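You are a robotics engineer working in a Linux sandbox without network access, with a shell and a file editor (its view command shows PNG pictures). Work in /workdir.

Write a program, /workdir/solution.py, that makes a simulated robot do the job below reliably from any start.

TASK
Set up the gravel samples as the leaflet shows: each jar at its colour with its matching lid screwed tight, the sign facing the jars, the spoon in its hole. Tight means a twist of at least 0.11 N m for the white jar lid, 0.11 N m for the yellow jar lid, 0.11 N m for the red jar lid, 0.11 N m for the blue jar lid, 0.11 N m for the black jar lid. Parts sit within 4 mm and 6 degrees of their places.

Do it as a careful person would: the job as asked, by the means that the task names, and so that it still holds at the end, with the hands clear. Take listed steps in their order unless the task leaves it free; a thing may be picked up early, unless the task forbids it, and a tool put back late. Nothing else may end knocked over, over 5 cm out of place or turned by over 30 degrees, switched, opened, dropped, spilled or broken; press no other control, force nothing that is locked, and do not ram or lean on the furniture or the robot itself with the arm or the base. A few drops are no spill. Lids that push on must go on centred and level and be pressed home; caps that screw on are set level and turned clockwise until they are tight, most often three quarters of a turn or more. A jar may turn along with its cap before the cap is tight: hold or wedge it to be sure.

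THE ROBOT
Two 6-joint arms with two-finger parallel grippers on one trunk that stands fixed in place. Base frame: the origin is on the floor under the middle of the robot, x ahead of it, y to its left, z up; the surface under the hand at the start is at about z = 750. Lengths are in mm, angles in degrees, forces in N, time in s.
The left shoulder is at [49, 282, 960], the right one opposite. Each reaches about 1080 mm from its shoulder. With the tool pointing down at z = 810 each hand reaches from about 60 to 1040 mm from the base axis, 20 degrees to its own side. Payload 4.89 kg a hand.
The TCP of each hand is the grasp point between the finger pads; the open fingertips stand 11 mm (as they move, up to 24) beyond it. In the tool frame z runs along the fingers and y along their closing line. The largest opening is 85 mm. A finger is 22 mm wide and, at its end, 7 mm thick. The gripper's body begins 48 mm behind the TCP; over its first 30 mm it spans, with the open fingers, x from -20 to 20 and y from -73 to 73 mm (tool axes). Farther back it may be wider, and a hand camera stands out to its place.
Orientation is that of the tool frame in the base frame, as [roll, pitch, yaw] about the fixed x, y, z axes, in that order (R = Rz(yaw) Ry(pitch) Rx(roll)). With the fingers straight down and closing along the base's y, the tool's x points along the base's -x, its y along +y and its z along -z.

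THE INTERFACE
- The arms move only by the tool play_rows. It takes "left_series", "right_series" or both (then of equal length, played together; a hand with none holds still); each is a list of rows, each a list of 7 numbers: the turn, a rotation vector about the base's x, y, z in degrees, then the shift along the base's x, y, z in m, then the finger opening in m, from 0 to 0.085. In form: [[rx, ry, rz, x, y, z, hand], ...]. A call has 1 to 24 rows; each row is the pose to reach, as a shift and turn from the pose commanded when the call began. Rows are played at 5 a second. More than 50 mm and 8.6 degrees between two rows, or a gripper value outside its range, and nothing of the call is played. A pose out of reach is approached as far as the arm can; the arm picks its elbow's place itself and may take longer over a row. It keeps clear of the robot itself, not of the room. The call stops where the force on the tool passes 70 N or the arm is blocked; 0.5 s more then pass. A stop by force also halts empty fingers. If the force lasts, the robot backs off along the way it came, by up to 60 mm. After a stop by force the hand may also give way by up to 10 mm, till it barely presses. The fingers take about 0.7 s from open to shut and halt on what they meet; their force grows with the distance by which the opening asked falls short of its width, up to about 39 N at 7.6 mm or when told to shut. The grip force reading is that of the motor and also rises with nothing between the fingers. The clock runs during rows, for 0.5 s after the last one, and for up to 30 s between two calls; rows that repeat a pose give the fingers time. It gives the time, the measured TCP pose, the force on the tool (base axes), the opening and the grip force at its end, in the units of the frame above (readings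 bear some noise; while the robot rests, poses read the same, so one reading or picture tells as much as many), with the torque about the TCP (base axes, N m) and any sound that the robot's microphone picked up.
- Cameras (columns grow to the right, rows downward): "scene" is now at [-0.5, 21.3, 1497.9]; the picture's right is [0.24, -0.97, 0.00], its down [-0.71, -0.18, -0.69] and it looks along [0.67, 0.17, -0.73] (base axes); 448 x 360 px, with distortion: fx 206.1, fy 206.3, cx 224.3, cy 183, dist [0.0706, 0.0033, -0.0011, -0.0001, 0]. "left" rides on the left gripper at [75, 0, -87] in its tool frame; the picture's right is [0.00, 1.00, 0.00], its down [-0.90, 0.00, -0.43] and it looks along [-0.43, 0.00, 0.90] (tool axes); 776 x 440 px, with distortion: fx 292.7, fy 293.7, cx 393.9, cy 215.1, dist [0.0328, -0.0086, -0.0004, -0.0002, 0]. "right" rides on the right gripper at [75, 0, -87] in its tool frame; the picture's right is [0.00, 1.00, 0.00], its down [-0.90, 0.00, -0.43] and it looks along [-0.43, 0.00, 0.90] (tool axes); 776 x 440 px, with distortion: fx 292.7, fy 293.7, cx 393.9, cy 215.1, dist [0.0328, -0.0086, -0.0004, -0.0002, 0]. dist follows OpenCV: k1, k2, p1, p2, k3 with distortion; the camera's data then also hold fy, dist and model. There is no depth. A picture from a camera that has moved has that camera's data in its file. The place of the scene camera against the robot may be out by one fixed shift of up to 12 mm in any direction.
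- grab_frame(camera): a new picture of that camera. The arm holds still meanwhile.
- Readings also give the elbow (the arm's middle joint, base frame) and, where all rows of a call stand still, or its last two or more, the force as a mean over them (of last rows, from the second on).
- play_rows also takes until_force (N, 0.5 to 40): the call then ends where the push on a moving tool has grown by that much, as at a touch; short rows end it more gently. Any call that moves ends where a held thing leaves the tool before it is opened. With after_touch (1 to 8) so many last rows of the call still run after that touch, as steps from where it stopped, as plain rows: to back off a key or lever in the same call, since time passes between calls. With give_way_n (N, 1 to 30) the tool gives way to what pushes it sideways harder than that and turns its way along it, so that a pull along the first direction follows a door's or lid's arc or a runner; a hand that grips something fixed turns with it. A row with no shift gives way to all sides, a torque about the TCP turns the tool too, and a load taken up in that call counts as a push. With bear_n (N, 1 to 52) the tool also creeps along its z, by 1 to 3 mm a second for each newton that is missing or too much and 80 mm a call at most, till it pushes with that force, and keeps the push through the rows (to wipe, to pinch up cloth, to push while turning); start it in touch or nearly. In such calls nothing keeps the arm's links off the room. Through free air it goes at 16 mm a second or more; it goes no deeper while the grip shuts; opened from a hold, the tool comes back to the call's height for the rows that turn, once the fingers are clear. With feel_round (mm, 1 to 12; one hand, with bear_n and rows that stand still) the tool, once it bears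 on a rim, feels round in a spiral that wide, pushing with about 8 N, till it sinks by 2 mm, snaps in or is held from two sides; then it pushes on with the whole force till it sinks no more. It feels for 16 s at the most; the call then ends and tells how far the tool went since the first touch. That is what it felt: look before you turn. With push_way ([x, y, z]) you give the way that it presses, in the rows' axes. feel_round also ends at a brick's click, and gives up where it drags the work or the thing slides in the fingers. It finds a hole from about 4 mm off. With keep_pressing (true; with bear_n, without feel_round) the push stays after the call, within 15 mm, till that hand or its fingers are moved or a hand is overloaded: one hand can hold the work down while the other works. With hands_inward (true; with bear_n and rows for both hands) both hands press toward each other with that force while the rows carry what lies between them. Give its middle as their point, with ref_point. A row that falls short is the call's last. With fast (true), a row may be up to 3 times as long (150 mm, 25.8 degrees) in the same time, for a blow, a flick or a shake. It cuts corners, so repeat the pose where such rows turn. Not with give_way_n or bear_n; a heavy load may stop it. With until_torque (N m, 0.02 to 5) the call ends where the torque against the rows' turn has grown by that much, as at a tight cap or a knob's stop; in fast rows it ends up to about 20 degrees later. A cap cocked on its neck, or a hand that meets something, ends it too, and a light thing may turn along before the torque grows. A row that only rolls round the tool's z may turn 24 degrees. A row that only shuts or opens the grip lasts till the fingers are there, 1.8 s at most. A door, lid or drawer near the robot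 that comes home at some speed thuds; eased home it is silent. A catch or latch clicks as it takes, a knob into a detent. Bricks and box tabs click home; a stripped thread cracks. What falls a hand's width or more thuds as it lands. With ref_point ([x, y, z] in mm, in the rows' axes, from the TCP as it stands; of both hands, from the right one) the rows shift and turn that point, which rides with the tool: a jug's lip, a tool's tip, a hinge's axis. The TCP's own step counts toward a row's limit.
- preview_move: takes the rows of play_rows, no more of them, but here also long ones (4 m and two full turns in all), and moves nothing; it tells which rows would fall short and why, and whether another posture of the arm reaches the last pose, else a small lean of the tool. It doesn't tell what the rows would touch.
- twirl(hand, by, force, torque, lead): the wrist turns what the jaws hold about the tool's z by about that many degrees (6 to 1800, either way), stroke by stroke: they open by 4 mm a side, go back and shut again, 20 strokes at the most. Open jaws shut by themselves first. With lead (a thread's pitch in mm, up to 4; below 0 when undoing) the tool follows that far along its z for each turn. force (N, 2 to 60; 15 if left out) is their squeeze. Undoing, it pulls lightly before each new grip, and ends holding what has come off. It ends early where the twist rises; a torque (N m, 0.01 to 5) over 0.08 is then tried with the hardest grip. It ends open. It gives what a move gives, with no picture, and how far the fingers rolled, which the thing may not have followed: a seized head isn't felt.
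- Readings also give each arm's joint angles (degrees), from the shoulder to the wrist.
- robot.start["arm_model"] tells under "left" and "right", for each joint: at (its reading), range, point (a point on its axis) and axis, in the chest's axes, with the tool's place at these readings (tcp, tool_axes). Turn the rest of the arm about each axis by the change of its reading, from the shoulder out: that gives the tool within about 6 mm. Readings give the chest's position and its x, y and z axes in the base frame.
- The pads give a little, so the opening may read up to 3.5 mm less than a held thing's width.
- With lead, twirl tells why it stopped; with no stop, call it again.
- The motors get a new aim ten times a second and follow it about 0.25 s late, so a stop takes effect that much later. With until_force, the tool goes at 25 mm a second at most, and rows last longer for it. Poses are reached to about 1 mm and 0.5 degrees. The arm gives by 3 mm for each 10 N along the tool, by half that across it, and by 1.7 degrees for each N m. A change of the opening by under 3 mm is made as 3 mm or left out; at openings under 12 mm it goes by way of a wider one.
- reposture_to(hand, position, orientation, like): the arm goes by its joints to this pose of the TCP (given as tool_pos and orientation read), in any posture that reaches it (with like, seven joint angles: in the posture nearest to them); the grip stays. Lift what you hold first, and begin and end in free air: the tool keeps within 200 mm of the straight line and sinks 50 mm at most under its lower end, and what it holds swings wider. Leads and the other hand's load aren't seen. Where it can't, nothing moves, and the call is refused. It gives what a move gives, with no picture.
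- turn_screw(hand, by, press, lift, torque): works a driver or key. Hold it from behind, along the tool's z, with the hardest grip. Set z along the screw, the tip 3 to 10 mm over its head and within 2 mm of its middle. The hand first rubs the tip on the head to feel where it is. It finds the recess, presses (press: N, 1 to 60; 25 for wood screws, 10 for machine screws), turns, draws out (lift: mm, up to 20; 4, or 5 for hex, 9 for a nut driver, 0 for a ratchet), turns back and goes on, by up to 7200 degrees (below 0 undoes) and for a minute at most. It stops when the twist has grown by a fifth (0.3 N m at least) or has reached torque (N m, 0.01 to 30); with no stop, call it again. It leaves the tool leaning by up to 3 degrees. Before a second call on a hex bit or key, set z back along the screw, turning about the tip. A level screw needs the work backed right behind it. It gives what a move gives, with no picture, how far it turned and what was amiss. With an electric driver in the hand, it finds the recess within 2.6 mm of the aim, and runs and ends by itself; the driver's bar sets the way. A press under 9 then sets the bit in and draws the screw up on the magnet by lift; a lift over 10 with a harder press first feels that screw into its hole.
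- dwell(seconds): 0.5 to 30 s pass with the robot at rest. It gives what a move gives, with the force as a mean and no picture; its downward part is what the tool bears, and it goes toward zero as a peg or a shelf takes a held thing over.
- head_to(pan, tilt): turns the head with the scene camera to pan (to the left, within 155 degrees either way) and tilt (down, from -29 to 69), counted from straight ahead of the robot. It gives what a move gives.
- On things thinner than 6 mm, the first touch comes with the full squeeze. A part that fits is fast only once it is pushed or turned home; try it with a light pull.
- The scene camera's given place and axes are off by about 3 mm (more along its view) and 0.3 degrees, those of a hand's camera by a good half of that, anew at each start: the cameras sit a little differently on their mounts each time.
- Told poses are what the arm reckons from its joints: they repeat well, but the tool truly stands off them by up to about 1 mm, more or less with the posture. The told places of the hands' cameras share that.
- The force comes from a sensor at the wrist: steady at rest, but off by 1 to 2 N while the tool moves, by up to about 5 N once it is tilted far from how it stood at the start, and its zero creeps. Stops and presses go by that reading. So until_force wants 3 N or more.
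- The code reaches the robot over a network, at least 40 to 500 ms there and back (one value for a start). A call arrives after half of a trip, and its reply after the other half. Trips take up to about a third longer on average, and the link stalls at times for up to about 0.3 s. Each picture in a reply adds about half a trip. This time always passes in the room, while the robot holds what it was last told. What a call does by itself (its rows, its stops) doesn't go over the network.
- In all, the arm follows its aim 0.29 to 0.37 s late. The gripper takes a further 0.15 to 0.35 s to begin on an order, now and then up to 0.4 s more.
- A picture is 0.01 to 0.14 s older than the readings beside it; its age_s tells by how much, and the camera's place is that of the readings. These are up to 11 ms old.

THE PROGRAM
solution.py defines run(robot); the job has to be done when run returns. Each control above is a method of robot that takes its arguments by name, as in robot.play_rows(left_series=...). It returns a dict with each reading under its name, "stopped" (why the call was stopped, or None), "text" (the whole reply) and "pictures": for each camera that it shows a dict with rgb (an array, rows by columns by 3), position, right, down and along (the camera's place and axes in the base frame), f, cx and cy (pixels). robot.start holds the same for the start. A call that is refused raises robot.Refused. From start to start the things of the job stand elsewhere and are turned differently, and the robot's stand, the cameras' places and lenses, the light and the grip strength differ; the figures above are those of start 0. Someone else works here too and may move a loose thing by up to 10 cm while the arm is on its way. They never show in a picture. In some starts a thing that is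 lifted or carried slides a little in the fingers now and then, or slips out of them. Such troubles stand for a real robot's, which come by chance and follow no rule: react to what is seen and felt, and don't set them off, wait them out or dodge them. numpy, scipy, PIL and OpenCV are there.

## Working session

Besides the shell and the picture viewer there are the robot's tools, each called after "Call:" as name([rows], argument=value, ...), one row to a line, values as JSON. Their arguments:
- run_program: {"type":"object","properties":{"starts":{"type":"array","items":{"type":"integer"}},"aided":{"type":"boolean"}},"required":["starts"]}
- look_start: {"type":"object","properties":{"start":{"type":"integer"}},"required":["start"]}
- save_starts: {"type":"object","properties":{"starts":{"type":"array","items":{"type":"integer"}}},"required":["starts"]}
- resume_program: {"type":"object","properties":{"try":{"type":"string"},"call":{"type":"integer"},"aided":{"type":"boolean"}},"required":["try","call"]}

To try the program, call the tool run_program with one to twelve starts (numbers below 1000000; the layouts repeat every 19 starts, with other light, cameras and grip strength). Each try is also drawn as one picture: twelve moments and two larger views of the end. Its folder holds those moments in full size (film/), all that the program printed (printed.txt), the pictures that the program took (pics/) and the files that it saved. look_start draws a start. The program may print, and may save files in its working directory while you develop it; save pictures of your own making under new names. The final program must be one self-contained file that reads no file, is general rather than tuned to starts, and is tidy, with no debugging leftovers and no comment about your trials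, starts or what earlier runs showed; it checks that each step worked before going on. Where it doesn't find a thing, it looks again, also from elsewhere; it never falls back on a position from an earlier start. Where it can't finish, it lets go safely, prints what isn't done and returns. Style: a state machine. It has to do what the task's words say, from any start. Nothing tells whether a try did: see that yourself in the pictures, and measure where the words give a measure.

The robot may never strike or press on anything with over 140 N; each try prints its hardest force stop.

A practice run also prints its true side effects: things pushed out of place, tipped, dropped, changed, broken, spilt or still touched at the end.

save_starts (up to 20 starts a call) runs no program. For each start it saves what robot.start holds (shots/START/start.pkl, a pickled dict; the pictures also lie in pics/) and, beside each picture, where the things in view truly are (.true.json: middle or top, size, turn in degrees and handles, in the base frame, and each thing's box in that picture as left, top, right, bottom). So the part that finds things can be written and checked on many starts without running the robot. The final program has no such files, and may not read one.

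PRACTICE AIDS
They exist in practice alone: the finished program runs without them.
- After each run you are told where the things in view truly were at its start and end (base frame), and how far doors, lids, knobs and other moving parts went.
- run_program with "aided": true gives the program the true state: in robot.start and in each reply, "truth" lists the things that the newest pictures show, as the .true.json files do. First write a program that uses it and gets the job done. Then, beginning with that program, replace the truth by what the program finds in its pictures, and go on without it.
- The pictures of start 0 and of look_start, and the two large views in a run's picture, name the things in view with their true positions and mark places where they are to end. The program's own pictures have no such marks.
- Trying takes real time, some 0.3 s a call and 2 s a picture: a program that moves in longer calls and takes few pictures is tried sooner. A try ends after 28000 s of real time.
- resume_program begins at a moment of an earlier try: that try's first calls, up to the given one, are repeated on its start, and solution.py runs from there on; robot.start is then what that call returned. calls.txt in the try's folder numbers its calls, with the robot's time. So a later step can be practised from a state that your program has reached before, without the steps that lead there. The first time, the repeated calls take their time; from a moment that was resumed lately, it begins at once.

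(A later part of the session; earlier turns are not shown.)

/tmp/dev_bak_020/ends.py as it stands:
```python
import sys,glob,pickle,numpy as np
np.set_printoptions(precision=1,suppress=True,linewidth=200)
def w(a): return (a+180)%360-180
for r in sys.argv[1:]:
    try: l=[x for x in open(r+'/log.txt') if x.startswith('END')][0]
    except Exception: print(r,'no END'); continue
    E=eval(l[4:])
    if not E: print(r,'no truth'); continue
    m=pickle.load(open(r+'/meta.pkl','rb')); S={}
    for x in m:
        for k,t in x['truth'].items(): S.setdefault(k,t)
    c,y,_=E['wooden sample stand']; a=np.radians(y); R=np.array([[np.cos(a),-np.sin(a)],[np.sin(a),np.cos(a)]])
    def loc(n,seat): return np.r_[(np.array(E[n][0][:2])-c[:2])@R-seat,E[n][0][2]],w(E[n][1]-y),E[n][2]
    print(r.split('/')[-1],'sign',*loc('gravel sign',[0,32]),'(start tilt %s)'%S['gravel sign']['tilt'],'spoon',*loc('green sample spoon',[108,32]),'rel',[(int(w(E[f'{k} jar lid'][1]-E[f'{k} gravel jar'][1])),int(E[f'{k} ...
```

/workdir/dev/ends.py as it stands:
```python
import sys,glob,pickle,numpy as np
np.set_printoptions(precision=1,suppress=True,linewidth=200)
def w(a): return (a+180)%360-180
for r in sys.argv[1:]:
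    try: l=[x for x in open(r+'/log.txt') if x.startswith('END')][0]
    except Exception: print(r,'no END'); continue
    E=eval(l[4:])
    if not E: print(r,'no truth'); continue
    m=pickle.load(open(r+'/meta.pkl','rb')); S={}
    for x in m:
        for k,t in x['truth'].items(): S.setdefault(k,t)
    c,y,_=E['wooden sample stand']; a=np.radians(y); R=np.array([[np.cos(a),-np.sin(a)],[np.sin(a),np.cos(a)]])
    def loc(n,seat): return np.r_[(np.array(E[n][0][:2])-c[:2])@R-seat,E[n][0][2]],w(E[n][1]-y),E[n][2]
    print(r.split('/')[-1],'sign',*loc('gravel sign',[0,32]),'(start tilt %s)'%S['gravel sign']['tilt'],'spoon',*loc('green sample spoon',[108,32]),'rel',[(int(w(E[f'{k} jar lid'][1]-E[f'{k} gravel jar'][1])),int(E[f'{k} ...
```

Call:
run_program(starts=[14,15,16,17,18,19,20,21,22,23,24,25], aided=true)

```text
start 14: the program ran to its end; ended at 692 s after 330 calls; force stops 0; side effects: none; picture: runs/020_start14/film.png
truly, at the start (base frame, mm): wooden sample stand middle [845.0, 151.0, 764.0], turned 16.0 degrees; white gravel jar middle [858.0, 355.0, 789.0], turned -90.0 degrees; yellow gravel jar middle [733.0, 490.0, 789.0], turned -90.0 degrees; red gravel jar middle [796.0, 422.0, 789.0], turned -90.0 degrees; blue gravel jar middle [734.0, 354.0, 789.0], turned -90.0 degrees; black gravel jar middle [857.0, 491.0, 789.0], turned -90.0 degrees; gravel sign middle [901.0, -100.0, 816.0], turned -90.0 degrees; green sample spoon middle [895.0, -202.0, 806.0], turned -90.0 degrees; white jar lid middle [752.0, -120.0, 761.0], turned -90.0 degrees; yellow jar lid middle [752.0, -188.0, 761.0], turned -90.0 degrees; red jar lid middle [820.0, -155.0, 761.0], turned -90.0 degrees; blue jar lid middle [820.0, -80.0, 761.0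], turned -90.0 degrees; black jar lid middle [752.0, -52.0, 761.0], turned -90.0 degrees; jar tray middle [796.0, 422.0, 756.0], turned -90.0 degrees; lid tray middle [820.0, -120.0, 760.0], turned -90.0 degrees
truly, at the end (base frame, mm): wooden sample stand middle [720.0, 134.0, 764.0], turned -90.0 degrees; white gravel jar middle [716.0, 229.0, 793.0], turned -86.0 degrees; yellow gravel jar middle [716.0, 182.0, 793.0], turned -88.0 degrees; red gravel jar middle [715.0, 134.0, 793.0], turned -89.0 degrees; blue gravel jar middle [715.0, 87.0, 793.0], turned -97.0 degrees; black gravel jar middle [715.0, 39.0, 793.0], turned -92.0 degrees; gravel sign middle [754.0, 134.0, 821.0], turned -90.0 degrees; green sample spoon middle [752.0, 26.0, 810.0], turned -91.0 degrees; white jar lid middle [716.0, 229.0, 825.0], turned 153.0 degrees; yellow jar lid middle [716.0, 182.0, 825.0], turned -169.0 degrees; red jar lid middle [715.0, 134.0, 825.0], turned -170.0 degrees; blue jar lid middle [715.0, 87.0, 825.0], turned -178.0 degrees; black jar lid middle [715.0, 39.0, 825.0], turned 167.0 degrees; jar tray middle [796.0, 422.0, 756.0], turned -90.0 degrees
truly, parts that move: on/off key slides from 0 (shut) to 2 (open) mm: -0 at the start, -0 to -0 on the way, -0 at the end; tare key slides from 0 (shut) to 2 (open) mm: -0 at the start, -0 to -0 on the way, -0 at the end
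All parts are in place.
t 691.6 calls 330 cpu 64

start 15: the program ran to its end; ended at 710 s after 337 calls; force stops 0; side effects: none; picture: runs/020_start15/film.png
truly, at the start (base frame, mm): wooden sample stand middle [754.0, 26.0, 764.0], turned 2.0 degrees; white gravel jar middle [777.0, 203.0, 789.0], turned -98.0 degrees; yellow gravel jar middle [672.0, 354.0, 789.0], turned -98.0 degrees; red gravel jar middle [724.0, 279.0, 789.0], turned -98.0 degrees; blue gravel jar middle [654.0, 219.0, 789.0], turned -98.0 degrees; black gravel jar middle [795.0, 338.0, 789.0], turned -98.0 degrees; gravel sign middle [785.0, -185.0, 816.0], turned -93.0 degrees; green sample spoon middle [772.0, -286.0, 806.0], turned -93.0 degrees; white jar lid middle [634.0, -196.0, 761.0], turned -93.0 degrees; yellow jar lid middle [630.0, -264.0, 761.0], turned -93.0 degrees; red jar lid middle [700.0, -235.0, 761.0], turned -93.0 degrees; blue jar lid middle [705.0, -160.0, 761.0], turned -93.0 degrees; black jar lid middle [639.0, -128.0, 761.0], turned -93.0 degrees; lid tray middle [702.0, -200.0, 760.0], turned -93.0 degrees; tare key middle [894.0, -365.0, 777.0], slid to -0.0 (shut 0.0, open 2.0); jar tray middle [724.0, 279.0, 756.0], turned -98.0 degrees
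truly, at the end (base frame, mm): wooden sample stand middle [622.0, 50.0, 764.0], turned -95.0 degrees; white gravel jar middle [626.0, 147.0, 793.0], turned -97.0 degrees; yellow gravel jar middle [621.0, 99.0, 793.0], turned -94.0 degrees; red gravel jar middle [617.0, 52.0, 793.0], turned -94.0 degrees; blue gravel jar middle [612.0, 3.0, 793.0], turned -89.0 degrees; black gravel jar middle [608.0, -45.0, 793.0], turned -93.0 degrees; gravel sign middle [650.0, 49.0, 820.0], turned -95.0 degrees; green sample spoon middle [772.0, -286.0, 806.0], turned -93.0 degrees; white jar lid middle [626.0, 147.0, 825.0], turned -177.0 degrees; yellow jar lid middle [621.0, 99.0, 825.0], turned -173.0 degrees; red jar lid middle [617.0, 52.0, 825.0], turned -174.0 degrees; blue jar lid middle [612.0, 3.0, 825.0], turned -176.0 degrees; black jar lid middle [608.0, -45.0, 825.0], turned 147.0 degrees; jar tray middle [724.0, 279.0, 756.0], turned -98.0 degrees; lid tray middle [702.0, -200.0, 760.0], turned -93.0 degrees; twisted tape scrap middle [865.0, 518.0, 753.0], turned -112.0 degrees
truly, parts that move: tare key slides from 0 (shut) to 2 (open) mm: -0 at the start, -0 to -0 on the way, -0 at the end; on/off key slides from 0 (shut) to 2 (open) mm: -0 at the start, -0 to -0 on the way, -0 at the end
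hunt (sign): too many tries
Not done: sign, spoon
t 710.2 calls 337 cpu 59

start 16: the program ran to its end; ended at 709 s after 350 calls; force stops 0; side effects: none; picture: runs/020_start16/film.png
truly, at the start (base frame, mm): wooden sample stand middle [785.0, 71.0, 764.0], turned 91.0 degrees; white gravel jar middle [771.0, 260.0, 789.0], turned -88.0 degrees; yellow gravel jar middle [643.0, 392.0, 789.0], turned -88.0 degrees; red gravel jar middle [707.0, 326.0, 789.0], turned -88.0 degrees; blue gravel jar middle [647.0, 256.0, 789.0], turned -88.0 degrees; black gravel jar middle [767.0, 396.0, 789.0], turned -88.0 degrees; gravel sign middle [736.0, -213.0, 816.0], turned -90.0 degrees; green sample spoon middle [730.0, -315.0, 806.0], turned -90.0 degrees; white jar lid middle [586.0, -233.0, 761.0], turned -90.0 degrees; yellow jar lid middle [586.0, -301.0, 761.0], turned -90.0 degrees; red jar lid middle [654.0, -268.0, 761.0], turned -90.0 degrees; blue jar lid middle [654.0, -193.0, 761.0], turned -90.0 degrees; black jar lid middle [586.0, -165.0, 761.0], turned -90.0 degrees; lid tray middle [654.0, -233.0, 760.0], turned -90.0 degrees; tare key middle [844.0, -365.0, 777.0], slid to -0.0 (shut 0.0, open 2.0); on/off key middle [853.0, -337.0, 777.0], slid to -0.0 (shut 0.0, open 2.0)
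truly, at the end (base frame, mm): wooden sample stand middle [566.0, 19.0, 764.0], turned -90.0 degrees; white gravel jar middle [561.0, 116.0, 793.0], turned -94.0 degrees; yellow gravel jar middle [561.0, 68.0, 793.0], turned -93.0 degrees; red gravel jar middle [561.0, 20.0, 793.0], turned -89.0 degrees; blue gravel jar middle [561.0, -27.0, 793.0], turned -100.0 degrees; black gravel jar middle [561.0, -76.0, 793.0], turned -92.0 degrees; gravel sign middle [598.0, 20.0, 820.0], turned -90.0 degrees; green sample spoon middle [597.0, -89.0, 810.0], turned -91.0 degrees; white jar lid middle [561.0, 116.0, 825.0], turned -176.0 degrees; yellow jar lid middle [561.0, 68.0, 825.0], turned -178.0 degrees; red jar lid middle [561.0, 20.0, 825.0], turned -172.0 degrees; blue jar lid middle [561.0, -27.0, 825.0], turned 179.0 degrees; black jar lid middle [561.0, -76.0, 825.0], turned -172.0 degrees; jar tray middle [707.0, 326.0, 756.0], turned -88.0 degrees; lid tray middle [653.0, -233.0, 760.0], turned -90.0 degrees; tare key middle [844.0, -365.0, 777.0], slid to -0.0 (shut 0.0, open 2.0)
truly, parts that move: tare key slides from 0 (shut) to 2 (open) mm: -0 at the start, -0 to -0 on the way, -0 at the end; on/off key slides from 0 (shut) to 2 (open) mm: -0 at the start, -0 to -0 on the way, -0 at the end; right near flap turns from 90 (shut) to 0 (open) degrees: 0.1 at the start, 0.1 to 0.1 on the way, 0.1 at the end; tape roll turns from 0 (shut) to 360 (open) degrees: 0 at the start, 0 to 0 on the way, 0 at the end
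All parts are in place.
t 708.7 calls 350 cpu 50

start 17: the program ran to its end; ended at 737 s after 343 calls; force stops 0; side effects: none; picture: runs/020_start17/film.png
truly, at the start (base frame, mm): wooden sample stand middle [758.0, -58.0, 764.0], turned 143.0 degrees; white gravel jar middle [780.0, 145.0, 789.0], turned -95.0 degrees; yellow gravel jar middle [667.0, 291.0, 789.0], turned -95.0 degrees; red gravel jar middle [724.0, 218.0, 789.0], turned -95.0 degrees; blue gravel jar middle [656.0, 155.0, 789.0], turned -95.0 degrees; black gravel jar middle [791.0, 280.0, 789.0], turned -95.0 degrees; gravel sign middle [782.0, -321.0, 816.0], turned -89.0 degrees; green sample spoon middle [778.0, -423.0, 806.0], turned -89.0 degrees; white jar lid middle [633.0, -344.0, 761.0], turned -89.0 degrees; yellow jar lid middle [634.0, -412.0, 761.0], turned -89.0 degrees; red jar lid middle [702.0, -378.0, 761.0], turned -89.0 degrees; blue jar lid middle [701.0, -303.0, 761.0], turned -89.0 degrees; black jar lid middle [632.0, -276.0, 761.0], turned -89.0 degrees; jar tray middle [724.0, 218.0, 756.0], turned -95.0 degrees; lid tray middle [701.0, -343.0, 760.0], turned -89.0 degrees; gravel sample leaflet middle [1010.0, 55.0, 883.0], turned -90.0 degrees
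truly, at the end (base frame, mm): wooden sample stand middle [620.0, -94.0, 764.0], turned -90.0 degrees; white gravel jar middle [615.0, 3.0, 793.0], turned -90.0 degrees; yellow gravel jar middle [615.0, -45.0, 793.0], turned -88.0 degrees; red gravel jar middle [615.0, -94.0, 793.0], turned -90.0 degrees; blue gravel jar middle [615.0, -141.0, 793.0], turned -90.0 degrees; black gravel jar middle [615.0, -189.0, 793.0], turned -95.0 degrees; gravel sign middle [652.0, -93.0, 820.0], turned -90.0 degrees; green sample spoon middle [653.0, -202.0, 810.0], turned -90.0 degrees; white jar lid middle [615.0, 3.0, 825.0], turned -171.0 degrees; yellow jar lid middle [615.0, -45.0, 825.0], turned -168.0 degrees; red jar lid middle [615.0, -94.0, 825.0], turned -169.0 degrees; blue jar lid middle [615.0, -141.0, 825.0], turned -170.0 degrees; black jar lid middle [615.0, -189.0, 825.0], turned 165.0 degrees; lid tray middle [698.0, -342.0, 760.0], turned -89.0 degrees; jar tray middle [724.0, 218.0, 756.0], turned -95.0 degrees; tare key middle [894.0, -465.0, 777.0], slid to -0.0 (shut 0.0, open 2.0)
truly, parts that move: tare key slides from 0 (shut) to 2 (open) mm: -0 at the start, -0 to -0 on the way, -0 at the end; on/off key slides from 0 (shut) to 2 (open) mm: -0 at the start, -0 to -0 on the way, -0 at the end
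All parts are in place.
t 736.5 calls 343 cpu 67

start 18: the program ran to its end; ended at 787 s after 357 calls; force stops 0; side effects: none; picture: runs/020_start18/film.png
truly, at the start (base frame, mm): wooden sample stand middle [881.0, -67.0, 764.0], turned -80.0 degrees; white gravel jar middle [822.0, 147.0, 789.0], turned -87.0 degrees; yellow gravel jar middle [691.0, 276.0, 789.0], turned -87.0 degrees; red gravel jar middle [756.0, 211.0, 789.0], turned -87.0 degrees; blue gravel jar middle [698.0, 141.0, 789.0], turned -87.0 degrees; black gravel jar middle [815.0, 282.0, 789.0], turned -87.0 degrees; gravel sign middle [836.0, -306.0, 816.0], turned -91.0 degrees; green sample spoon middle [829.0, -408.0, 806.0], turned -91.0 degrees; white jar lid middle [687.0, -325.0, 761.0], turned -91.0 degrees; yellow jar lid middle [686.0, -393.0, 761.0], turned -91.0 degrees; red jar lid middle [754.0, -361.0, 761.0], turned -91.0 degrees; blue jar lid middle [755.0, -286.0, 761.0], turned -91.0 degrees; black jar lid middle [687.0, -257.0, 761.0], turned -91.0 degrees; lid tray middle [755.0, -326.0, 760.0], turned -91.0 degrees; jar tray middle [756.0, 211.0, 756.0], turned -87.0 degrees; tare key middle [944.0, -465.0, 777.0], slid to -0.0 (shut 0.0, open 2.0)
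truly, at the end (base frame, mm): wooden sample stand middle [672.0, -73.0, 764.0], turned -91.0 degrees; white gravel jar middle [669.0, 24.0, 793.0], turned -96.0 degrees; yellow gravel jar middle [668.0, -24.0, 793.0], turned -99.0 degrees; red gravel jar middle [667.0, -72.0, 793.0], turned -92.0 degrees; blue gravel jar middle [667.0, -120.0, 793.0], turned -93.0 degrees; black gravel jar middle [666.0, -168.0, 793.0], turned -92.0 degrees; gravel sign middle [704.0, -73.0, 820.0], turned -91.0 degrees; green sample spoon middle [703.0, -182.0, 810.0], turned -91.0 degrees; white jar lid middle [669.0, 24.0, 825.0], turned -178.0 degrees; yellow jar lid middle [668.0, -24.0, 825.0], turned -179.0 degrees; red jar lid middle [667.0, -72.0, 825.0], turned -172.0 degrees; blue jar lid middle [667.0, -120.0, 825.0], turned -172.0 degrees; black jar lid middle [666.0, -168.0, 825.0], turned 168.0 degrees; lid tray middle [753.0, -326.0, 760.0], turned -91.0 degrees; jar tray middle [756.0, 211.0, 756.0], turned -87.0 degrees
truly, parts that move: tare key slides from 0 (shut) to 2 (open) mm: -0 at the start, -0 to -0 on the way, -0 at the end; on/off key slides from 0 (shut) to 2 (open) mm: -0 at the start, -0 to -0 on the way, -0 at the end; tape roll turns from 0 (shut) to 360 (open) degrees: 0 at the start, 0 to 0 on the way, 0 at the end
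All parts are in place.
t 786.9 calls 357 cpu 80

start 19: the program ran to its end; ended at 916 s after 375 calls; force stops 0; side effects: none; picture: runs/020_start19/film.png
truly, at the start (base frame, mm): wooden sample stand middle [695.0, 45.0, 764.0], turned -4.0 degrees; white gravel jar middle [728.0, 270.0, 789.0], turned -85.0 degrees; yellow gravel jar middle [592.0, 394.0, 789.0], turned -85.0 degrees; red gravel jar middle [660.0, 332.0, 789.0], turned -85.0 degrees; blue gravel jar middle [605.0, 258.0, 789.0], turned -85.0 degrees; black gravel jar middle [715.0, 405.0, 789.0], turned -85.0 degrees; gravel sign middle [751.0, -150.0, 816.0], turned -90.0 degrees; green sample spoon middle [745.0, -252.0, 806.0], turned -90.0 degrees; white jar lid middle [602.0, -170.0, 761.0], turned -90.0 degrees; yellow jar lid middle [602.0, -238.0, 761.0], turned -90.0 degrees; red jar lid middle [670.0, -205.0, 761.0], turned -90.0 degrees; blue jar lid middle [670.0, -130.0, 761.0], turned -90.0 degrees; black jar lid middle [602.0, -102.0, 761.0], turned -90.0 degrees; jar tray middle [660.0, 332.0, 756.0], turned -85.0 degrees; lid tray middle [670.0, -170.0, 760.0], turned -90.0 degrees; gravel sample leaflet middle [960.0, 205.0, 883.0], turned -90.0 degrees
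truly, at the end (base frame, mm): wooden sample stand middle [669.0, 86.0, 764.0], turned -87.0 degrees; white gravel jar middle [660.0, 182.0, 793.0], turned -90.0 degrees; yellow gravel jar middle [662.0, 135.0, 793.0], turned -99.0 degrees; red gravel jar middle [664.0, 86.0, 793.0], turned -87.0 degrees; blue gravel jar middle [667.0, 38.0, 793.0], turned -88.0 degrees; black gravel jar middle [669.0, -10.0, 793.0], turned -87.0 degrees; gravel sign middle [703.0, 88.0, 821.0], turned -87.0 degrees; green sample spoon middle [707.0, -21.0, 810.0], turned -87.0 degrees; white jar lid middle [660.0, 182.0, 825.0], turned -171.0 degrees; yellow jar lid middle [662.0, 135.0, 825.0], turned 161.0 degrees; red jar lid middle [664.0, 86.0, 825.0], turned -171.0 degrees; blue jar lid middle [667.0, 38.0, 825.0], turned -175.0 degrees; black jar lid middle [669.0, -10.0, 825.0], turned -167.0 degrees; jar tray middle [660.0, 332.0, 756.0], turned -85.0 degrees; lid tray middle [670.0, -170.0, 760.0], turned -90.0 degrees; tare key middle [844.0, -315.0, 777.0], slid to -0.0 (shut 0.0, open 2.0)
truly, parts that move: tare key slides from 0 (shut) to 2 (open) mm: -0 at the start, -0 to -0 on the way, -0 at the end; on/off key slides from 0 (shut) to 2 (open) mm: -0 at the start, -0 to -0 on the way, -0 at the end
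All parts are in place.
t 915.3 calls 375 cpu 79

start 20: the program ran to its end; ended at 667 s after 330 calls; force stops 0; side effects: none; picture: runs/020_start20/film.png
truly, at the start (base frame, mm): wooden sample stand middle [849.0, -47.0, 764.0], turned 94.0 degrees; white gravel jar middle [878.0, 159.0, 789.0], turned -89.0 degrees; yellow gravel jar middle [752.0, 293.0, 789.0], turned -89.0 degrees; red gravel jar middle [815.0, 226.0, 789.0], turned -89.0 degrees; blue gravel jar middle [754.0, 157.0, 789.0], turned -89.0 degrees; black gravel jar middle [876.0, 295.0, 789.0], turned -89.0 degrees; gravel sign middle [888.0, -302.0, 816.0], turned -93.0 degrees; green sample spoon middle [875.0, -404.0, 806.0], turned -93.0 degrees; white jar lid middle [737.0, -313.0, 761.0], turned -93.0 degrees; yellow jar lid middle [733.0, -381.0, 761.0], turned -93.0 degrees; red jar lid middle [803.0, -352.0, 761.0], turned -93.0 degrees; blue jar lid middle [808.0, -278.0, 761.0], turned -93.0 degrees; black jar lid middle [741.0, -246.0, 761.0], turned -93.0 degrees; lid tray middle [805.0, -318.0, 760.0], turned -93.0 degrees; jar tray middle [815.0, 226.0, 756.0], turned -89.0 degrees
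truly, at the end (base frame, mm): wooden sample stand middle [721.0, -60.0, 764.0], turned -90.0 degrees; white gravel jar middle [715.0, 37.0, 793.0], turned -90.0 degrees; yellow gravel jar middle [716.0, -11.0, 793.0], turned -89.0 degrees; red gravel jar middle [715.0, -59.0, 793.0], turned -91.0 degrees; blue gravel jar middle [716.0, -108.0, 793.0], turned -87.0 degrees; black gravel jar middle [716.0, -156.0, 793.0], turned -87.0 degrees; gravel sign middle [751.0, -59.0, 821.0], turned -90.0 degrees; green sample spoon middle [753.0, -168.0, 810.0], turned -90.0 degrees; white jar lid middle [715.0, 37.0, 825.0], turned -169.0 degrees; yellow jar lid middle [716.0, -11.0, 825.0], turned -169.0 degrees; red jar lid middle [715.0, -59.0, 825.0], turned -170.0 degrees; blue jar lid middle [716.0, -108.0, 825.0], turned -167.0 degrees; black jar lid middle [716.0, -156.0, 825.0], turned 174.0 degrees; lid tray middle [802.0, -317.0, 760.0], turned -93.0 degrees; jar tray middle [815.0, 226.0, 756.0], turned -89.0 degrees
truly, parts that move: on/off key slides from 0 (shut) to 2 (open) mm: -0 at the start, -0 to -0 on the way, -0 at the end; tare key slides from 0 (shut) to 2 (open) mm: -0 at the start, -0 to -0 on the way, -0 at the end; tape roll turns from 0 (shut) to 360 (open) degrees: 0 at the start, 0 to 0 on the way, 0 at the end
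All parts are in place.
t 667.3 calls 330 cpu 44

start 21: the program ran to its end; ended at 960 s after 396 calls; force stops 1, the hardest at 70 N; side effects: none; picture: runs/020_start21/film.png
truly, at the start (base frame, mm): wooden sample stand middle [781.0, -3.0, 764.0], turned 180.0 degrees; white gravel jar middle [839.0, 151.0, 789.0], turned -94.0 degrees; yellow gravel jar middle [723.0, 295.0, 789.0], turned -94.0 degrees; red gravel jar middle [781.0, 223.0, 789.0], turned -94.0 degrees; blue gravel jar middle [715.0, 159.0, 789.0], turned -94.0 degrees; black gravel jar middle [847.0, 287.0, 789.0], turned -94.0 degrees; gravel sign middle [833.0, -277.0, 816.0], turned -89.0 degrees; green sample spoon middle [829.0, -379.0, 806.0], turned -89.0 degrees; white jar lid middle [684.0, -301.0, 761.0], turned -89.0 degrees; yellow jar lid middle [686.0, -369.0, 761.0], turned -89.0 degrees; red jar lid middle [753.0, -334.0, 761.0], turned -89.0 degrees; blue jar lid middle [751.0, -259.0, 761.0], turned -89.0 degrees; black jar lid middle [683.0, -233.0, 761.0], turned -89.0 degrees; lid tray middle [752.0, -299.0, 760.0], turned -89.0 degrees; jar tray middle [781.0, 223.0, 756.0], turned -94.0 degrees; tare key middle [944.0, -415.0, 777.0], slid to -0.0 (shut 0.0, open 2.0)
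truly, at the end (base frame, mm): wooden sample stand middle [675.0, -48.0, 764.0], turned -90.0 degrees; white gravel jar middle [670.0, 48.0, 793.0], turned -92.0 degrees; yellow gravel jar middle [670.0, 1.0, 793.0], turned -90.0 degrees; red gravel jar middle [670.0, -48.0, 793.0], turned -93.0 degrees; blue gravel jar middle [670.0, -96.0, 793.0], turned -91.0 degrees; black gravel jar middle [670.0, -143.0, 793.0], turned -103.0 degrees; gravel sign middle [707.0, -46.0, 820.0], turned -90.0 degrees; green sample spoon middle [707.0, -156.0, 810.0], turned -90.0 degrees; white jar lid middle [670.0, 48.0, 825.0], turned -171.0 degrees; yellow jar lid middle [670.0, 1.0, 825.0], turned -170.0 degrees; red jar lid middle [670.0, -48.0, 825.0], turned -174.0 degrees; blue jar lid middle [670.0, -96.0, 825.0], turned -166.0 degrees; black jar lid middle [670.0, -143.0, 825.0], turned 157.0 degrees; lid tray middle [752.0, -299.0, 760.0], turned -88.0 degrees; jar tray middle [781.0, 223.0, 756.0], turned -94.0 degrees
truly, parts that move: tare key slides from 0 (shut) to 2 (open) mm: -0 at the start, -0 to -0 on the way, -0 at the end; on/off key slides from 0 (shut) to 2 (open) mm: -0 at the start, -0 to -0 on the way, -0 at the end; tape roll turns from 0 (shut) to 360 (open) degrees: 0 at the start, 0 to 0 on the way, 0 at the end
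All parts are in place.
t 959.3 calls 396 cpu 79

start 22: the program ran to its end; ended at 971 s after 421 calls; force stops 0; side effects: none; picture: runs/020_start22/film.png
truly, at the start (base frame, mm): wooden sample stand middle [895.0, -13.0, 764.0], turned 111.0 degrees; white gravel jar middle [882.0, 202.0, 789.0], turned -90.0 degrees; yellow gravel jar middle [758.0, 338.0, 789.0], turned -90.0 degrees; red gravel jar middle [820.0, 270.0, 789.0], turned -90.0 degrees; blue gravel jar middle [758.0, 202.0, 789.0], turned -90.0 degrees; black gravel jar middle [882.0, 338.0, 789.0], turned -90.0 degrees; gravel sign middle [889.0, -260.0, 816.0], turned -93.0 degrees; green sample spoon middle [877.0, -362.0, 806.0], turned -93.0 degrees; white jar lid middle [738.0, -273.0, 761.0], turned -93.0 degrees; yellow jar lid middle [735.0, -340.0, 761.0], turned -93.0 degrees; red jar lid middle [805.0, -311.0, 761.0], turned -93.0 degrees; blue jar lid middle [808.0, -236.0, 761.0], turned -93.0 degrees; black jar lid middle [742.0, -205.0, 761.0], turned -93.0 degrees; lid tray middle [806.0, -276.0, 760.0], turned -93.0 degrees
truly, at the end (base frame, mm): wooden sample stand middle [718.0, -20.0, 764.0], turned -90.0 degrees; white gravel jar middle [712.0, 77.0, 793.0], turned -90.0 degrees; yellow gravel jar middle [712.0, 28.0, 793.0], turned -92.0 degrees; red gravel jar middle [713.0, -19.0, 793.0], turned -90.0 degrees; blue gravel jar middle [713.0, -67.0, 793.0], turned -79.0 degrees; black gravel jar middle [713.0, -115.0, 793.0], turned -89.0 degrees; gravel sign middle [746.0, -19.0, 820.0], turned -90.0 degrees; green sample spoon middle [751.0, -127.0, 810.0], turned -90.0 degrees; white jar lid middle [712.0, 77.0, 825.0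], turned -179.0 degrees; yellow jar lid middle [712.0, 28.0, 825.0], turned -169.0 degrees; red jar lid middle [713.0, -19.0, 825.0], turned -170.0 degrees; blue jar lid middle [713.0, -67.0, 825.0], turned -168.0 degrees; black jar lid middle [713.0, -115.0, 825.0], turned 171.0 degrees; lid tray middle [806.0, -276.0, 760.0], turned -93.0 degrees; jar tray middle [820.0, 270.0, 756.0], turned -90.0 degrees
truly, parts that move: on/off key slides from 0 (shut) to 2 (open) mm: -0 at the start, -0 to -0 on the way, -0 at the end; tare key slides from 0 (shut) to 2 (open) mm: -0 at the start, -0 to -0 on the way, -0 at the end; tape roll turns from 0 (shut) to 360 (open) degrees: 0 at the start, 0 to 0 on the way, 0 at the end; right near flap turns from 90 (shut) to 0 (open) degrees: 0.1 at the start, 0.1 to 0.1 on the way, 0.1 at the end
arrange (stand): the right hand was stopped: stopped in row 4 (right hand): the held thing left the tool; the commanded pose is now the measured one
inspect (stand): too many tries
Not done: sign
t 971.3 calls 421 cpu 80

start 23: the program ran to its end; ended at 779 s after 371 calls; force stops 0; side effects: none; picture: runs/020_start23/film.png
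truly, at the start (base frame, mm): wooden sample stand middle [887.0, 109.0, 764.0], turned 120.0 degrees; white gravel jar middle [969.0, 341.0, 789.0], turned -95.0 degrees; yellow gravel jar middle [857.0, 487.0, 789.0], turned -95.0 degrees; red gravel jar middle [913.0, 414.0, 789.0], turned -95.0 degrees; blue gravel jar middle [845.0, 352.0, 789.0], turned -95.0 degrees; black gravel jar middle [981.0, 476.0, 789.0], turned -95.0 degrees; gravel sign middle [946.0, -135.0, 816.0], turned -89.0 degrees; green sample spoon middle [941.0, -238.0, 806.0], turned -89.0 degrees; white jar lid middle [797.0, -157.0, 761.0], turned -89.0 degrees; yellow jar lid middle [798.0, -225.0, 761.0], turned -89.0 degrees; red jar lid middle [866.0, -191.0, 761.0], turned -89.0 degrees; blue jar lid middle [865.0, -116.0, 761.0], turned -89.0 degrees; black jar lid middle [796.0, -89.0, 761.0], turned -89.0 degrees; lid tray middle [865.0, -156.0, 760.0], turned -89.0 degrees
truly, at the end (base frame, mm): wooden sample stand middle [774.0, 96.0, 764.0], turned -90.0 degrees; white gravel jar middle [769.0, 192.0, 793.0], turned -145.0 degrees; yellow gravel jar middle [769.0, 144.0, 793.0], turned -96.0 degrees; red gravel jar middle [769.0, 97.0, 793.0], turned -90.0 degrees; blue gravel jar middle [770.0, 49.0, 793.0], turned -92.0 degrees; black gravel jar middle [770.0, 0.0, 793.0], turned -150.0 degrees; gravel sign middle [806.0, 97.0, 820.0], turned -90.0 degrees; green sample spoon middle [808.0, -11.0, 810.0], turned -91.0 degrees; white jar lid middle [769.0, 192.0, 825.0], turned 135.0 degrees; yellow jar lid middle [769.0, 144.0, 825.0], turned 165.0 degrees; red jar lid middle [769.0, 97.0, 825.0], turned -170.0 degrees; blue jar lid middle [770.0, 49.0, 825.0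], turned -172.0 degrees; black jar lid middle [770.0, 0.0, 825.0], turned 168.0 degrees; jar tray middle [913.0, 414.0, 756.0], turned -95.0 degrees
truly, parts that move: tare key slides from 0 (shut) to 2 (open) mm: -0 at the start, -0 to -0 on the way, -0 at the end; on/off key slides from 0 (shut) to 2 (open) mm: -0 at the start, -0 to -0 on the way, -0 at the end
All parts are in place.
t 779.2 calls 371 cpu 43

start 24: the program ran to its end; ended at 891 s after 388 calls; force stops 0; side effects: none; picture: runs/020_start24/film.png
truly, at the start (base frame, mm): wooden sample stand middle [782.0, -16.0, 764.0], turned 153.0 degrees; white gravel jar middle [815.0, 192.0, 789.0], turned -90.0 degrees; yellow gravel jar middle [692.0, 329.0, 789.0], turned -90.0 degrees; red gravel jar middle [753.0, 261.0, 789.0], turned -90.0 degrees; blue gravel jar middle [691.0, 193.0, 789.0], turned -90.0 degrees; black gravel jar middle [816.0, 328.0, 789.0], turned -90.0 degrees; gravel sign middle [846.0, -267.0, 816.0], turned -90.0 degrees; green sample spoon middle [839.0, -369.0, 806.0], turned -90.0 degrees; white jar lid middle [696.0, -286.0, 761.0], turned -90.0 degrees; yellow jar lid middle [696.0, -354.0, 761.0], turned -90.0 degrees; red jar lid middle [764.0, -321.0, 761.0], turned -90.0 degrees; blue jar lid middle [765.0, -246.0, 761.0], turned -90.0 degrees; black jar lid middle [697.0, -218.0, 761.0], turned -90.0 degrees; lid tray middle [764.0, -286.0, 760.0], turned -90.0 degrees; jar tray middle [753.0, 261.0, 756.0], turned -90.0 degrees
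truly, at the end (base frame, mm): wooden sample stand middle [674.0, -38.0, 764.0], turned -90.0 degrees; white gravel jar middle [669.0, 59.0, 793.0], turned -101.0 degrees; yellow gravel jar middle [669.0, 11.0, 793.0], turned -95.0 degrees; red gravel jar middle [668.0, -38.0, 793.0], turned -120.0 degrees; blue gravel jar middle [669.0, -86.0, 793.0], turned -93.0 degrees; black gravel jar middle [669.0, -133.0, 793.0], turned -93.0 degrees; gravel sign middle [706.0, -37.0, 820.0], turned -90.0 degrees; green sample spoon middle [706.0, -146.0, 810.0], turned -90.0 degrees; white jar lid middle [669.0, 59.0, 825.0], turned -179.0 degrees; yellow jar lid middle [669.0, 11.0, 825.0], turned -175.0 degrees; red jar lid middle [668.0, -38.0, 825.0], turned -175.0 degrees; blue jar lid middle [669.0, -86.0, 825.0], turned -173.0 degrees; black jar lid middle [669.0, -133.0, 825.0], turned 167.0 degrees; lid tray middle [765.0, -286.0, 760.0], turned -90.0 degrees; jar tray middle [754.0, 260.0, 756.0], turned -90.0 degrees
truly, parts that move: on/off key slides from 0 (shut) to 2 (open) mm: -0 at the start, -0 to -0 on the way, -0 at the end; tare key slides from 0 (shut) to 2 (open) mm: -0 at the start, -0 to -0 on the way, -0 at the end; tape roll turns from 0 (shut) to 360 (open) degrees: 0 at the start, 0 to 0 on the way, 0 at the end
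grasp (red jar): the fingers met something on the way down
grasp (red jar): the fingers met something on the way down
All parts are in place.
t 890.5 calls 388 cpu 75

start 25: the program ran to its end; ended at 832 s after 396 calls; force stops 0; side effects: none; picture: runs/020_start25/film.png
truly, at the start (base frame, mm): wooden sample stand middle [800.0, -27.0, 764.0], turned -137.0 degrees; white gravel jar middle [838.0, 176.0, 789.0], turned -97.0 degrees; yellow gravel jar middle [731.0, 326.0, 789.0], turned -97.0 degrees; red gravel jar middle [784.0, 251.0, 789.0], turned -97.0 degrees; blue gravel jar middle [714.0, 191.0, 789.0], turned -97.0 degrees; black gravel jar middle [854.0, 311.0, 789.0], turned -97.0 degrees; gravel sign middle [851.0, -250.0, 816.0], turned -90.0 degrees; green sample spoon middle [845.0, -352.0, 806.0], turned -90.0 degrees; white jar lid middle [702.0, -270.0, 761.0], turned -90.0 degrees; yellow jar lid middle [702.0, -338.0, 761.0], turned -90.0 degrees; red jar lid middle [770.0, -305.0, 761.0], turned -90.0 degrees; blue jar lid middle [770.0, -230.0, 761.0], turned -90.0 degrees; black jar lid middle [702.0, -202.0, 761.0], turned -90.0 degrees; lid tray middle [770.0, -270.0, 760.0], turned -90.0 degrees; jar tray middle [784.0, 251.0, 756.0], turned -97.0 degrees
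truly, at the end (base frame, mm): wooden sample stand middle [802.0, -27.0, 764.0], turned -137.0 degrees; white gravel jar middle [870.0, 43.0, 793.0], turned -144.0 degrees; yellow gravel jar middle [835.0, 10.0, 793.0], turned -132.0 degrees; red gravel jar middle [800.0, -23.0, 793.0], turned -132.0 degrees; blue gravel jar middle [765.0, -56.0, 793.0], turned -136.0 degrees; black gravel jar middle [730.0, -89.0, 793.0], turned -144.0 degrees; gravel sign middle [827.0, -53.0, 820.0], turned -137.0 degrees; green sample spoon middle [746.0, -125.0, 810.0], turned -137.0 degrees; white jar lid middle [870.0, 43.0, 825.0], turned 118.0 degrees; yellow jar lid middle [835.0, 10.0, 825.0], turned 148.0 degrees; red jar lid middle [800.0, -23.0, 825.0], turned 144.0 degrees; blue jar lid middle [765.0, -56.0, 825.0], turned 137.0 degrees; black jar lid middle [730.0, -89.0, 825.0], turned 116.0 degrees; lid tray middle [771.0, -270.0, 760.0], turned -90.0 degrees; jar tray middle [784.0, 251.0, 756.0], turned -97.0 degrees
truly, parts that move: on/off key slides from 0 (shut) to 2 (open) mm: -0 at the start, -0 to -0 on the way, -0 at the end; tare key slides from 0 (shut) to 2 (open) mm: -0 at the start, -0 to -0 on the way, -0 at the end
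inspect (stand): too many tries
Not done: sign
t 832.4 calls 396 cpu 66
```

```bash
cd /workdir; python3 dev/ends.py runs/020* | cut -c4-; for s in 15 22 25; do echo "## $s"; grep -n -E '^== (release|check|hunt|grasp|inspect).*(sign|spoon| call)|FIT sign|^!!' runs/020_start$s/log.txt | awk '/release sign/{f=1} f' | head -14 | cut -c1-170; done
```

```text
_start14 sign [  0.   2. 821.] 0.0 2 (start tilt 3) spoon [  0.  -0. 810.] -1.0 0 rel [(-121, 825), (-81, 825), (-81, 825), (-81, 825), (-101, 825)]
_start15 sign [ -1.4  -4.  820. ] 0.0 4 (start tilt 3) spoon [213.6 146.7 806. ] 2.0 0 rel [(-80, 825), (-79, 825), (-80, 825), (-87, 825), (-120, 825)]
_start16 sign [ -1.   0. 820.] 0.0 0 (start tilt 3) spoon [  0.  -1. 810.] -1.0 0 rel [(-82, 825), (-85, 825), (-83, 825), (-81, 825), (-80, 825)]
_start17 sign [ -1.   0. 820.] 0.0 0 (start tilt 3) spoon [  0.   1. 810.] 0.0 0 rel [(-81, 825), (-80, 825), (-79, 825), (-80, 825), (-100, 825)]
_start18 sign [ -0.6  -0.  820. ] 0.0 0 (start tilt 3) spoon [  0.4   0.9 810. ] 0.0 0 rel [(-82, 825), (-80, 825), (-80, 825), (-79, 825), (-100, 825)]
_start19 sign [ -0.2   2.1 821. ] 0.0 2 (start tilt 3) spoon [  0.8   0.3 810. ] 0.0 0 rel [(-81, 825), (-100, 825), (-84, 825), (-87, 825), (-80, 825)]
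_start20 sign [ -1.  -2. 821.] 0.0 2 (start tilt 3) spoon [  0.  -0. 810.] 0.0 0 rel [(-79, 825), (-80, 825), (-79, 825), (-80, 825), (-99, 825)]
_start21 sign [ -2.   0. 820.] 0.0 0 (start tilt 3) spoon [  0.  -0. 810.] 0.0 0 rel [(-79, 825), (-80, 825), (-81, 825), (-75, 825), (-100, 825)]
_start22 sign [ -1.  -4. 820.] 0.0 4 (start tilt 3) spoon [ -1.   1. 810.] 0.0 0 rel [(-89, 825), (-77, 825), (-80, 825), (-89, 825), (-100, 825)]
_start23 sign [ -1.   0. 820.] 0.0 0 (start tilt 3) spoon [ -1.   2. 810.] -1.0 0 rel [(-80, 825), (-99, 825), (-80, 825), (-80, 825), (-42, 825)]
_start24 sign [ -1.   0. 820.] 0.0 0 (start tilt 3) spoon [  0.  -0. 810.] 0.0 0 rel [(-78, 825), (-80, 825), (-55, 825), (-80, 825), (-100, 825)]
_start25 sign [ -0.6   4.1 820. ] 0.0 4 (start tilt 3) spoon [ -0.2   1.5 810. ] 0.0 0 rel [(-98, 825), (-80, 825), (-84, 825), (-87, 825), (-100, 825)]
## 15
506:== release sign call 300 t646.6
509:== check sign call 302 t650.9
512:   FIT sign 2 met 0.86 [650.8  48.9 820. ] d [-1.4  0.  -0.4] [3.4 0.2 0. ] err [ 0.8 -0.1  0. ] tilt 4
516:   FIT sign 2 met 0.00 [654.4  46.6 820.5] d [0. 0. 0.] [0. 0. 0.] err [ 4.4 -2.4  0.5] tilt 4
517:== hunt sign call 305 t653.3
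523:== hunt sign call 309 t660.0
529:== hunt sign call 313 t665.7
535:== hunt sign call 317 t673.2
541:== hunt sign call 321 t680.7
547:== hunt sign call 325 t686.4
553:== hunt sign call 329 t693.9
559:== hunt sign call 333 t701.3
560:!!  Trouble too many tries
## 22
553:== release sign call 339 t790.7
556:== check sign call 341 t795.0
559:   FIT sign 2 met 0.89 [744.6 -20.4 819.2] d [-1.   0.  -1.2] [ 2.9  0.3 -0.1] err [-1.4 -1.4 -0.8] tilt 4
564:   FIT sign 2 met 0.70 [745.3 -17.9 821.5] d [0.6 0.3 1. ] [ 1.2 -0.7 -0.4] err [-0.7  1.1  1.5] tilt 4
573:== grasp spoon call 349 t807.9
590:== release spoon call 359 t834.7
593:== check spoon call 361 t839.5
598:== inspect  call 362 t839.5
615:   FIT sign 2 met 0.78 [745.8 -17.9 821.6] d [-0.3 -0.3  1.2] [ 3.4 -0.2 -0. ] err [-0.2  1.1  1.6] tilt 4
620:== check sign call 369 t858.7
623:   FIT sign 2 met 0.89 [744.3 -20.4 819.5] d [-0.7  0.  -0.9] [ 3.1  0.1 -0. ] err [-1.7 -1.4 -0.5] tilt 4
627:   FIT sign 2 met 0.70 [745.1 -18.1 821.5] d [0.4 0.2 1. ] [ 1.2 -0.8 -0.3] err [-0.9  0.9  1.5] tilt 4
629:== inspect  call 372 t862.6
646:   FIT sign 2 met 0.84 [746.1 -17.9 821.3] d [-0.4 -0.3  0.8] [ 3.2 -0.3 -0.1] err [0.1 1.1 1.3] tilt 4
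## 25
503:== release sign call 302 t635.6
506:== check sign call 304 t639.7
509:   FIT sign 2 met 0.82 [826.1 -50.7 821.7] d [0.1 0.  1.2] [-1.8 -0.4  0.1] err [-0.9  2.3  1.7] tilt 4
518:== grasp spoon call 310 t647.2
535:== release spoon call 320 t672.0
538:== check spoon call 322 t676.1
543:== inspect  call 323 t676.1
560:   FIT sign 2 met 0.82 [829.  -53.5 821.6] d [ 0.  -0.2  1.2] [-3.2 -0.1  0.1] err [ 2.  -0.5  1.6] tilt 4
565:== check sign call 330 t693.1
568:   FIT sign 2 met 0.88 [826.1 -50.7 821.3] d [0.1 0.  0.8] [-2.  -0.4  0.1] err [-0.9  2.3  1.3] tilt 4
570:== inspect  call 331 t693.1
587:   FIT sign 2 met 0.82 [828.8 -53.8 821.4] d [ 0.5 -0.2  1. ] [-3.2 -0.3  0.1] err [ 1.8 -0.8  1.4] tilt 4
592:== check sign call 338 t711.4
595:   FIT sign 2 met 0.84 [826.3 -51.2 821.8] d [0.3 0.  1.3] [-1.8 -0.4  0.1] err [-0.7  1.8  1.8] tilt 4
```

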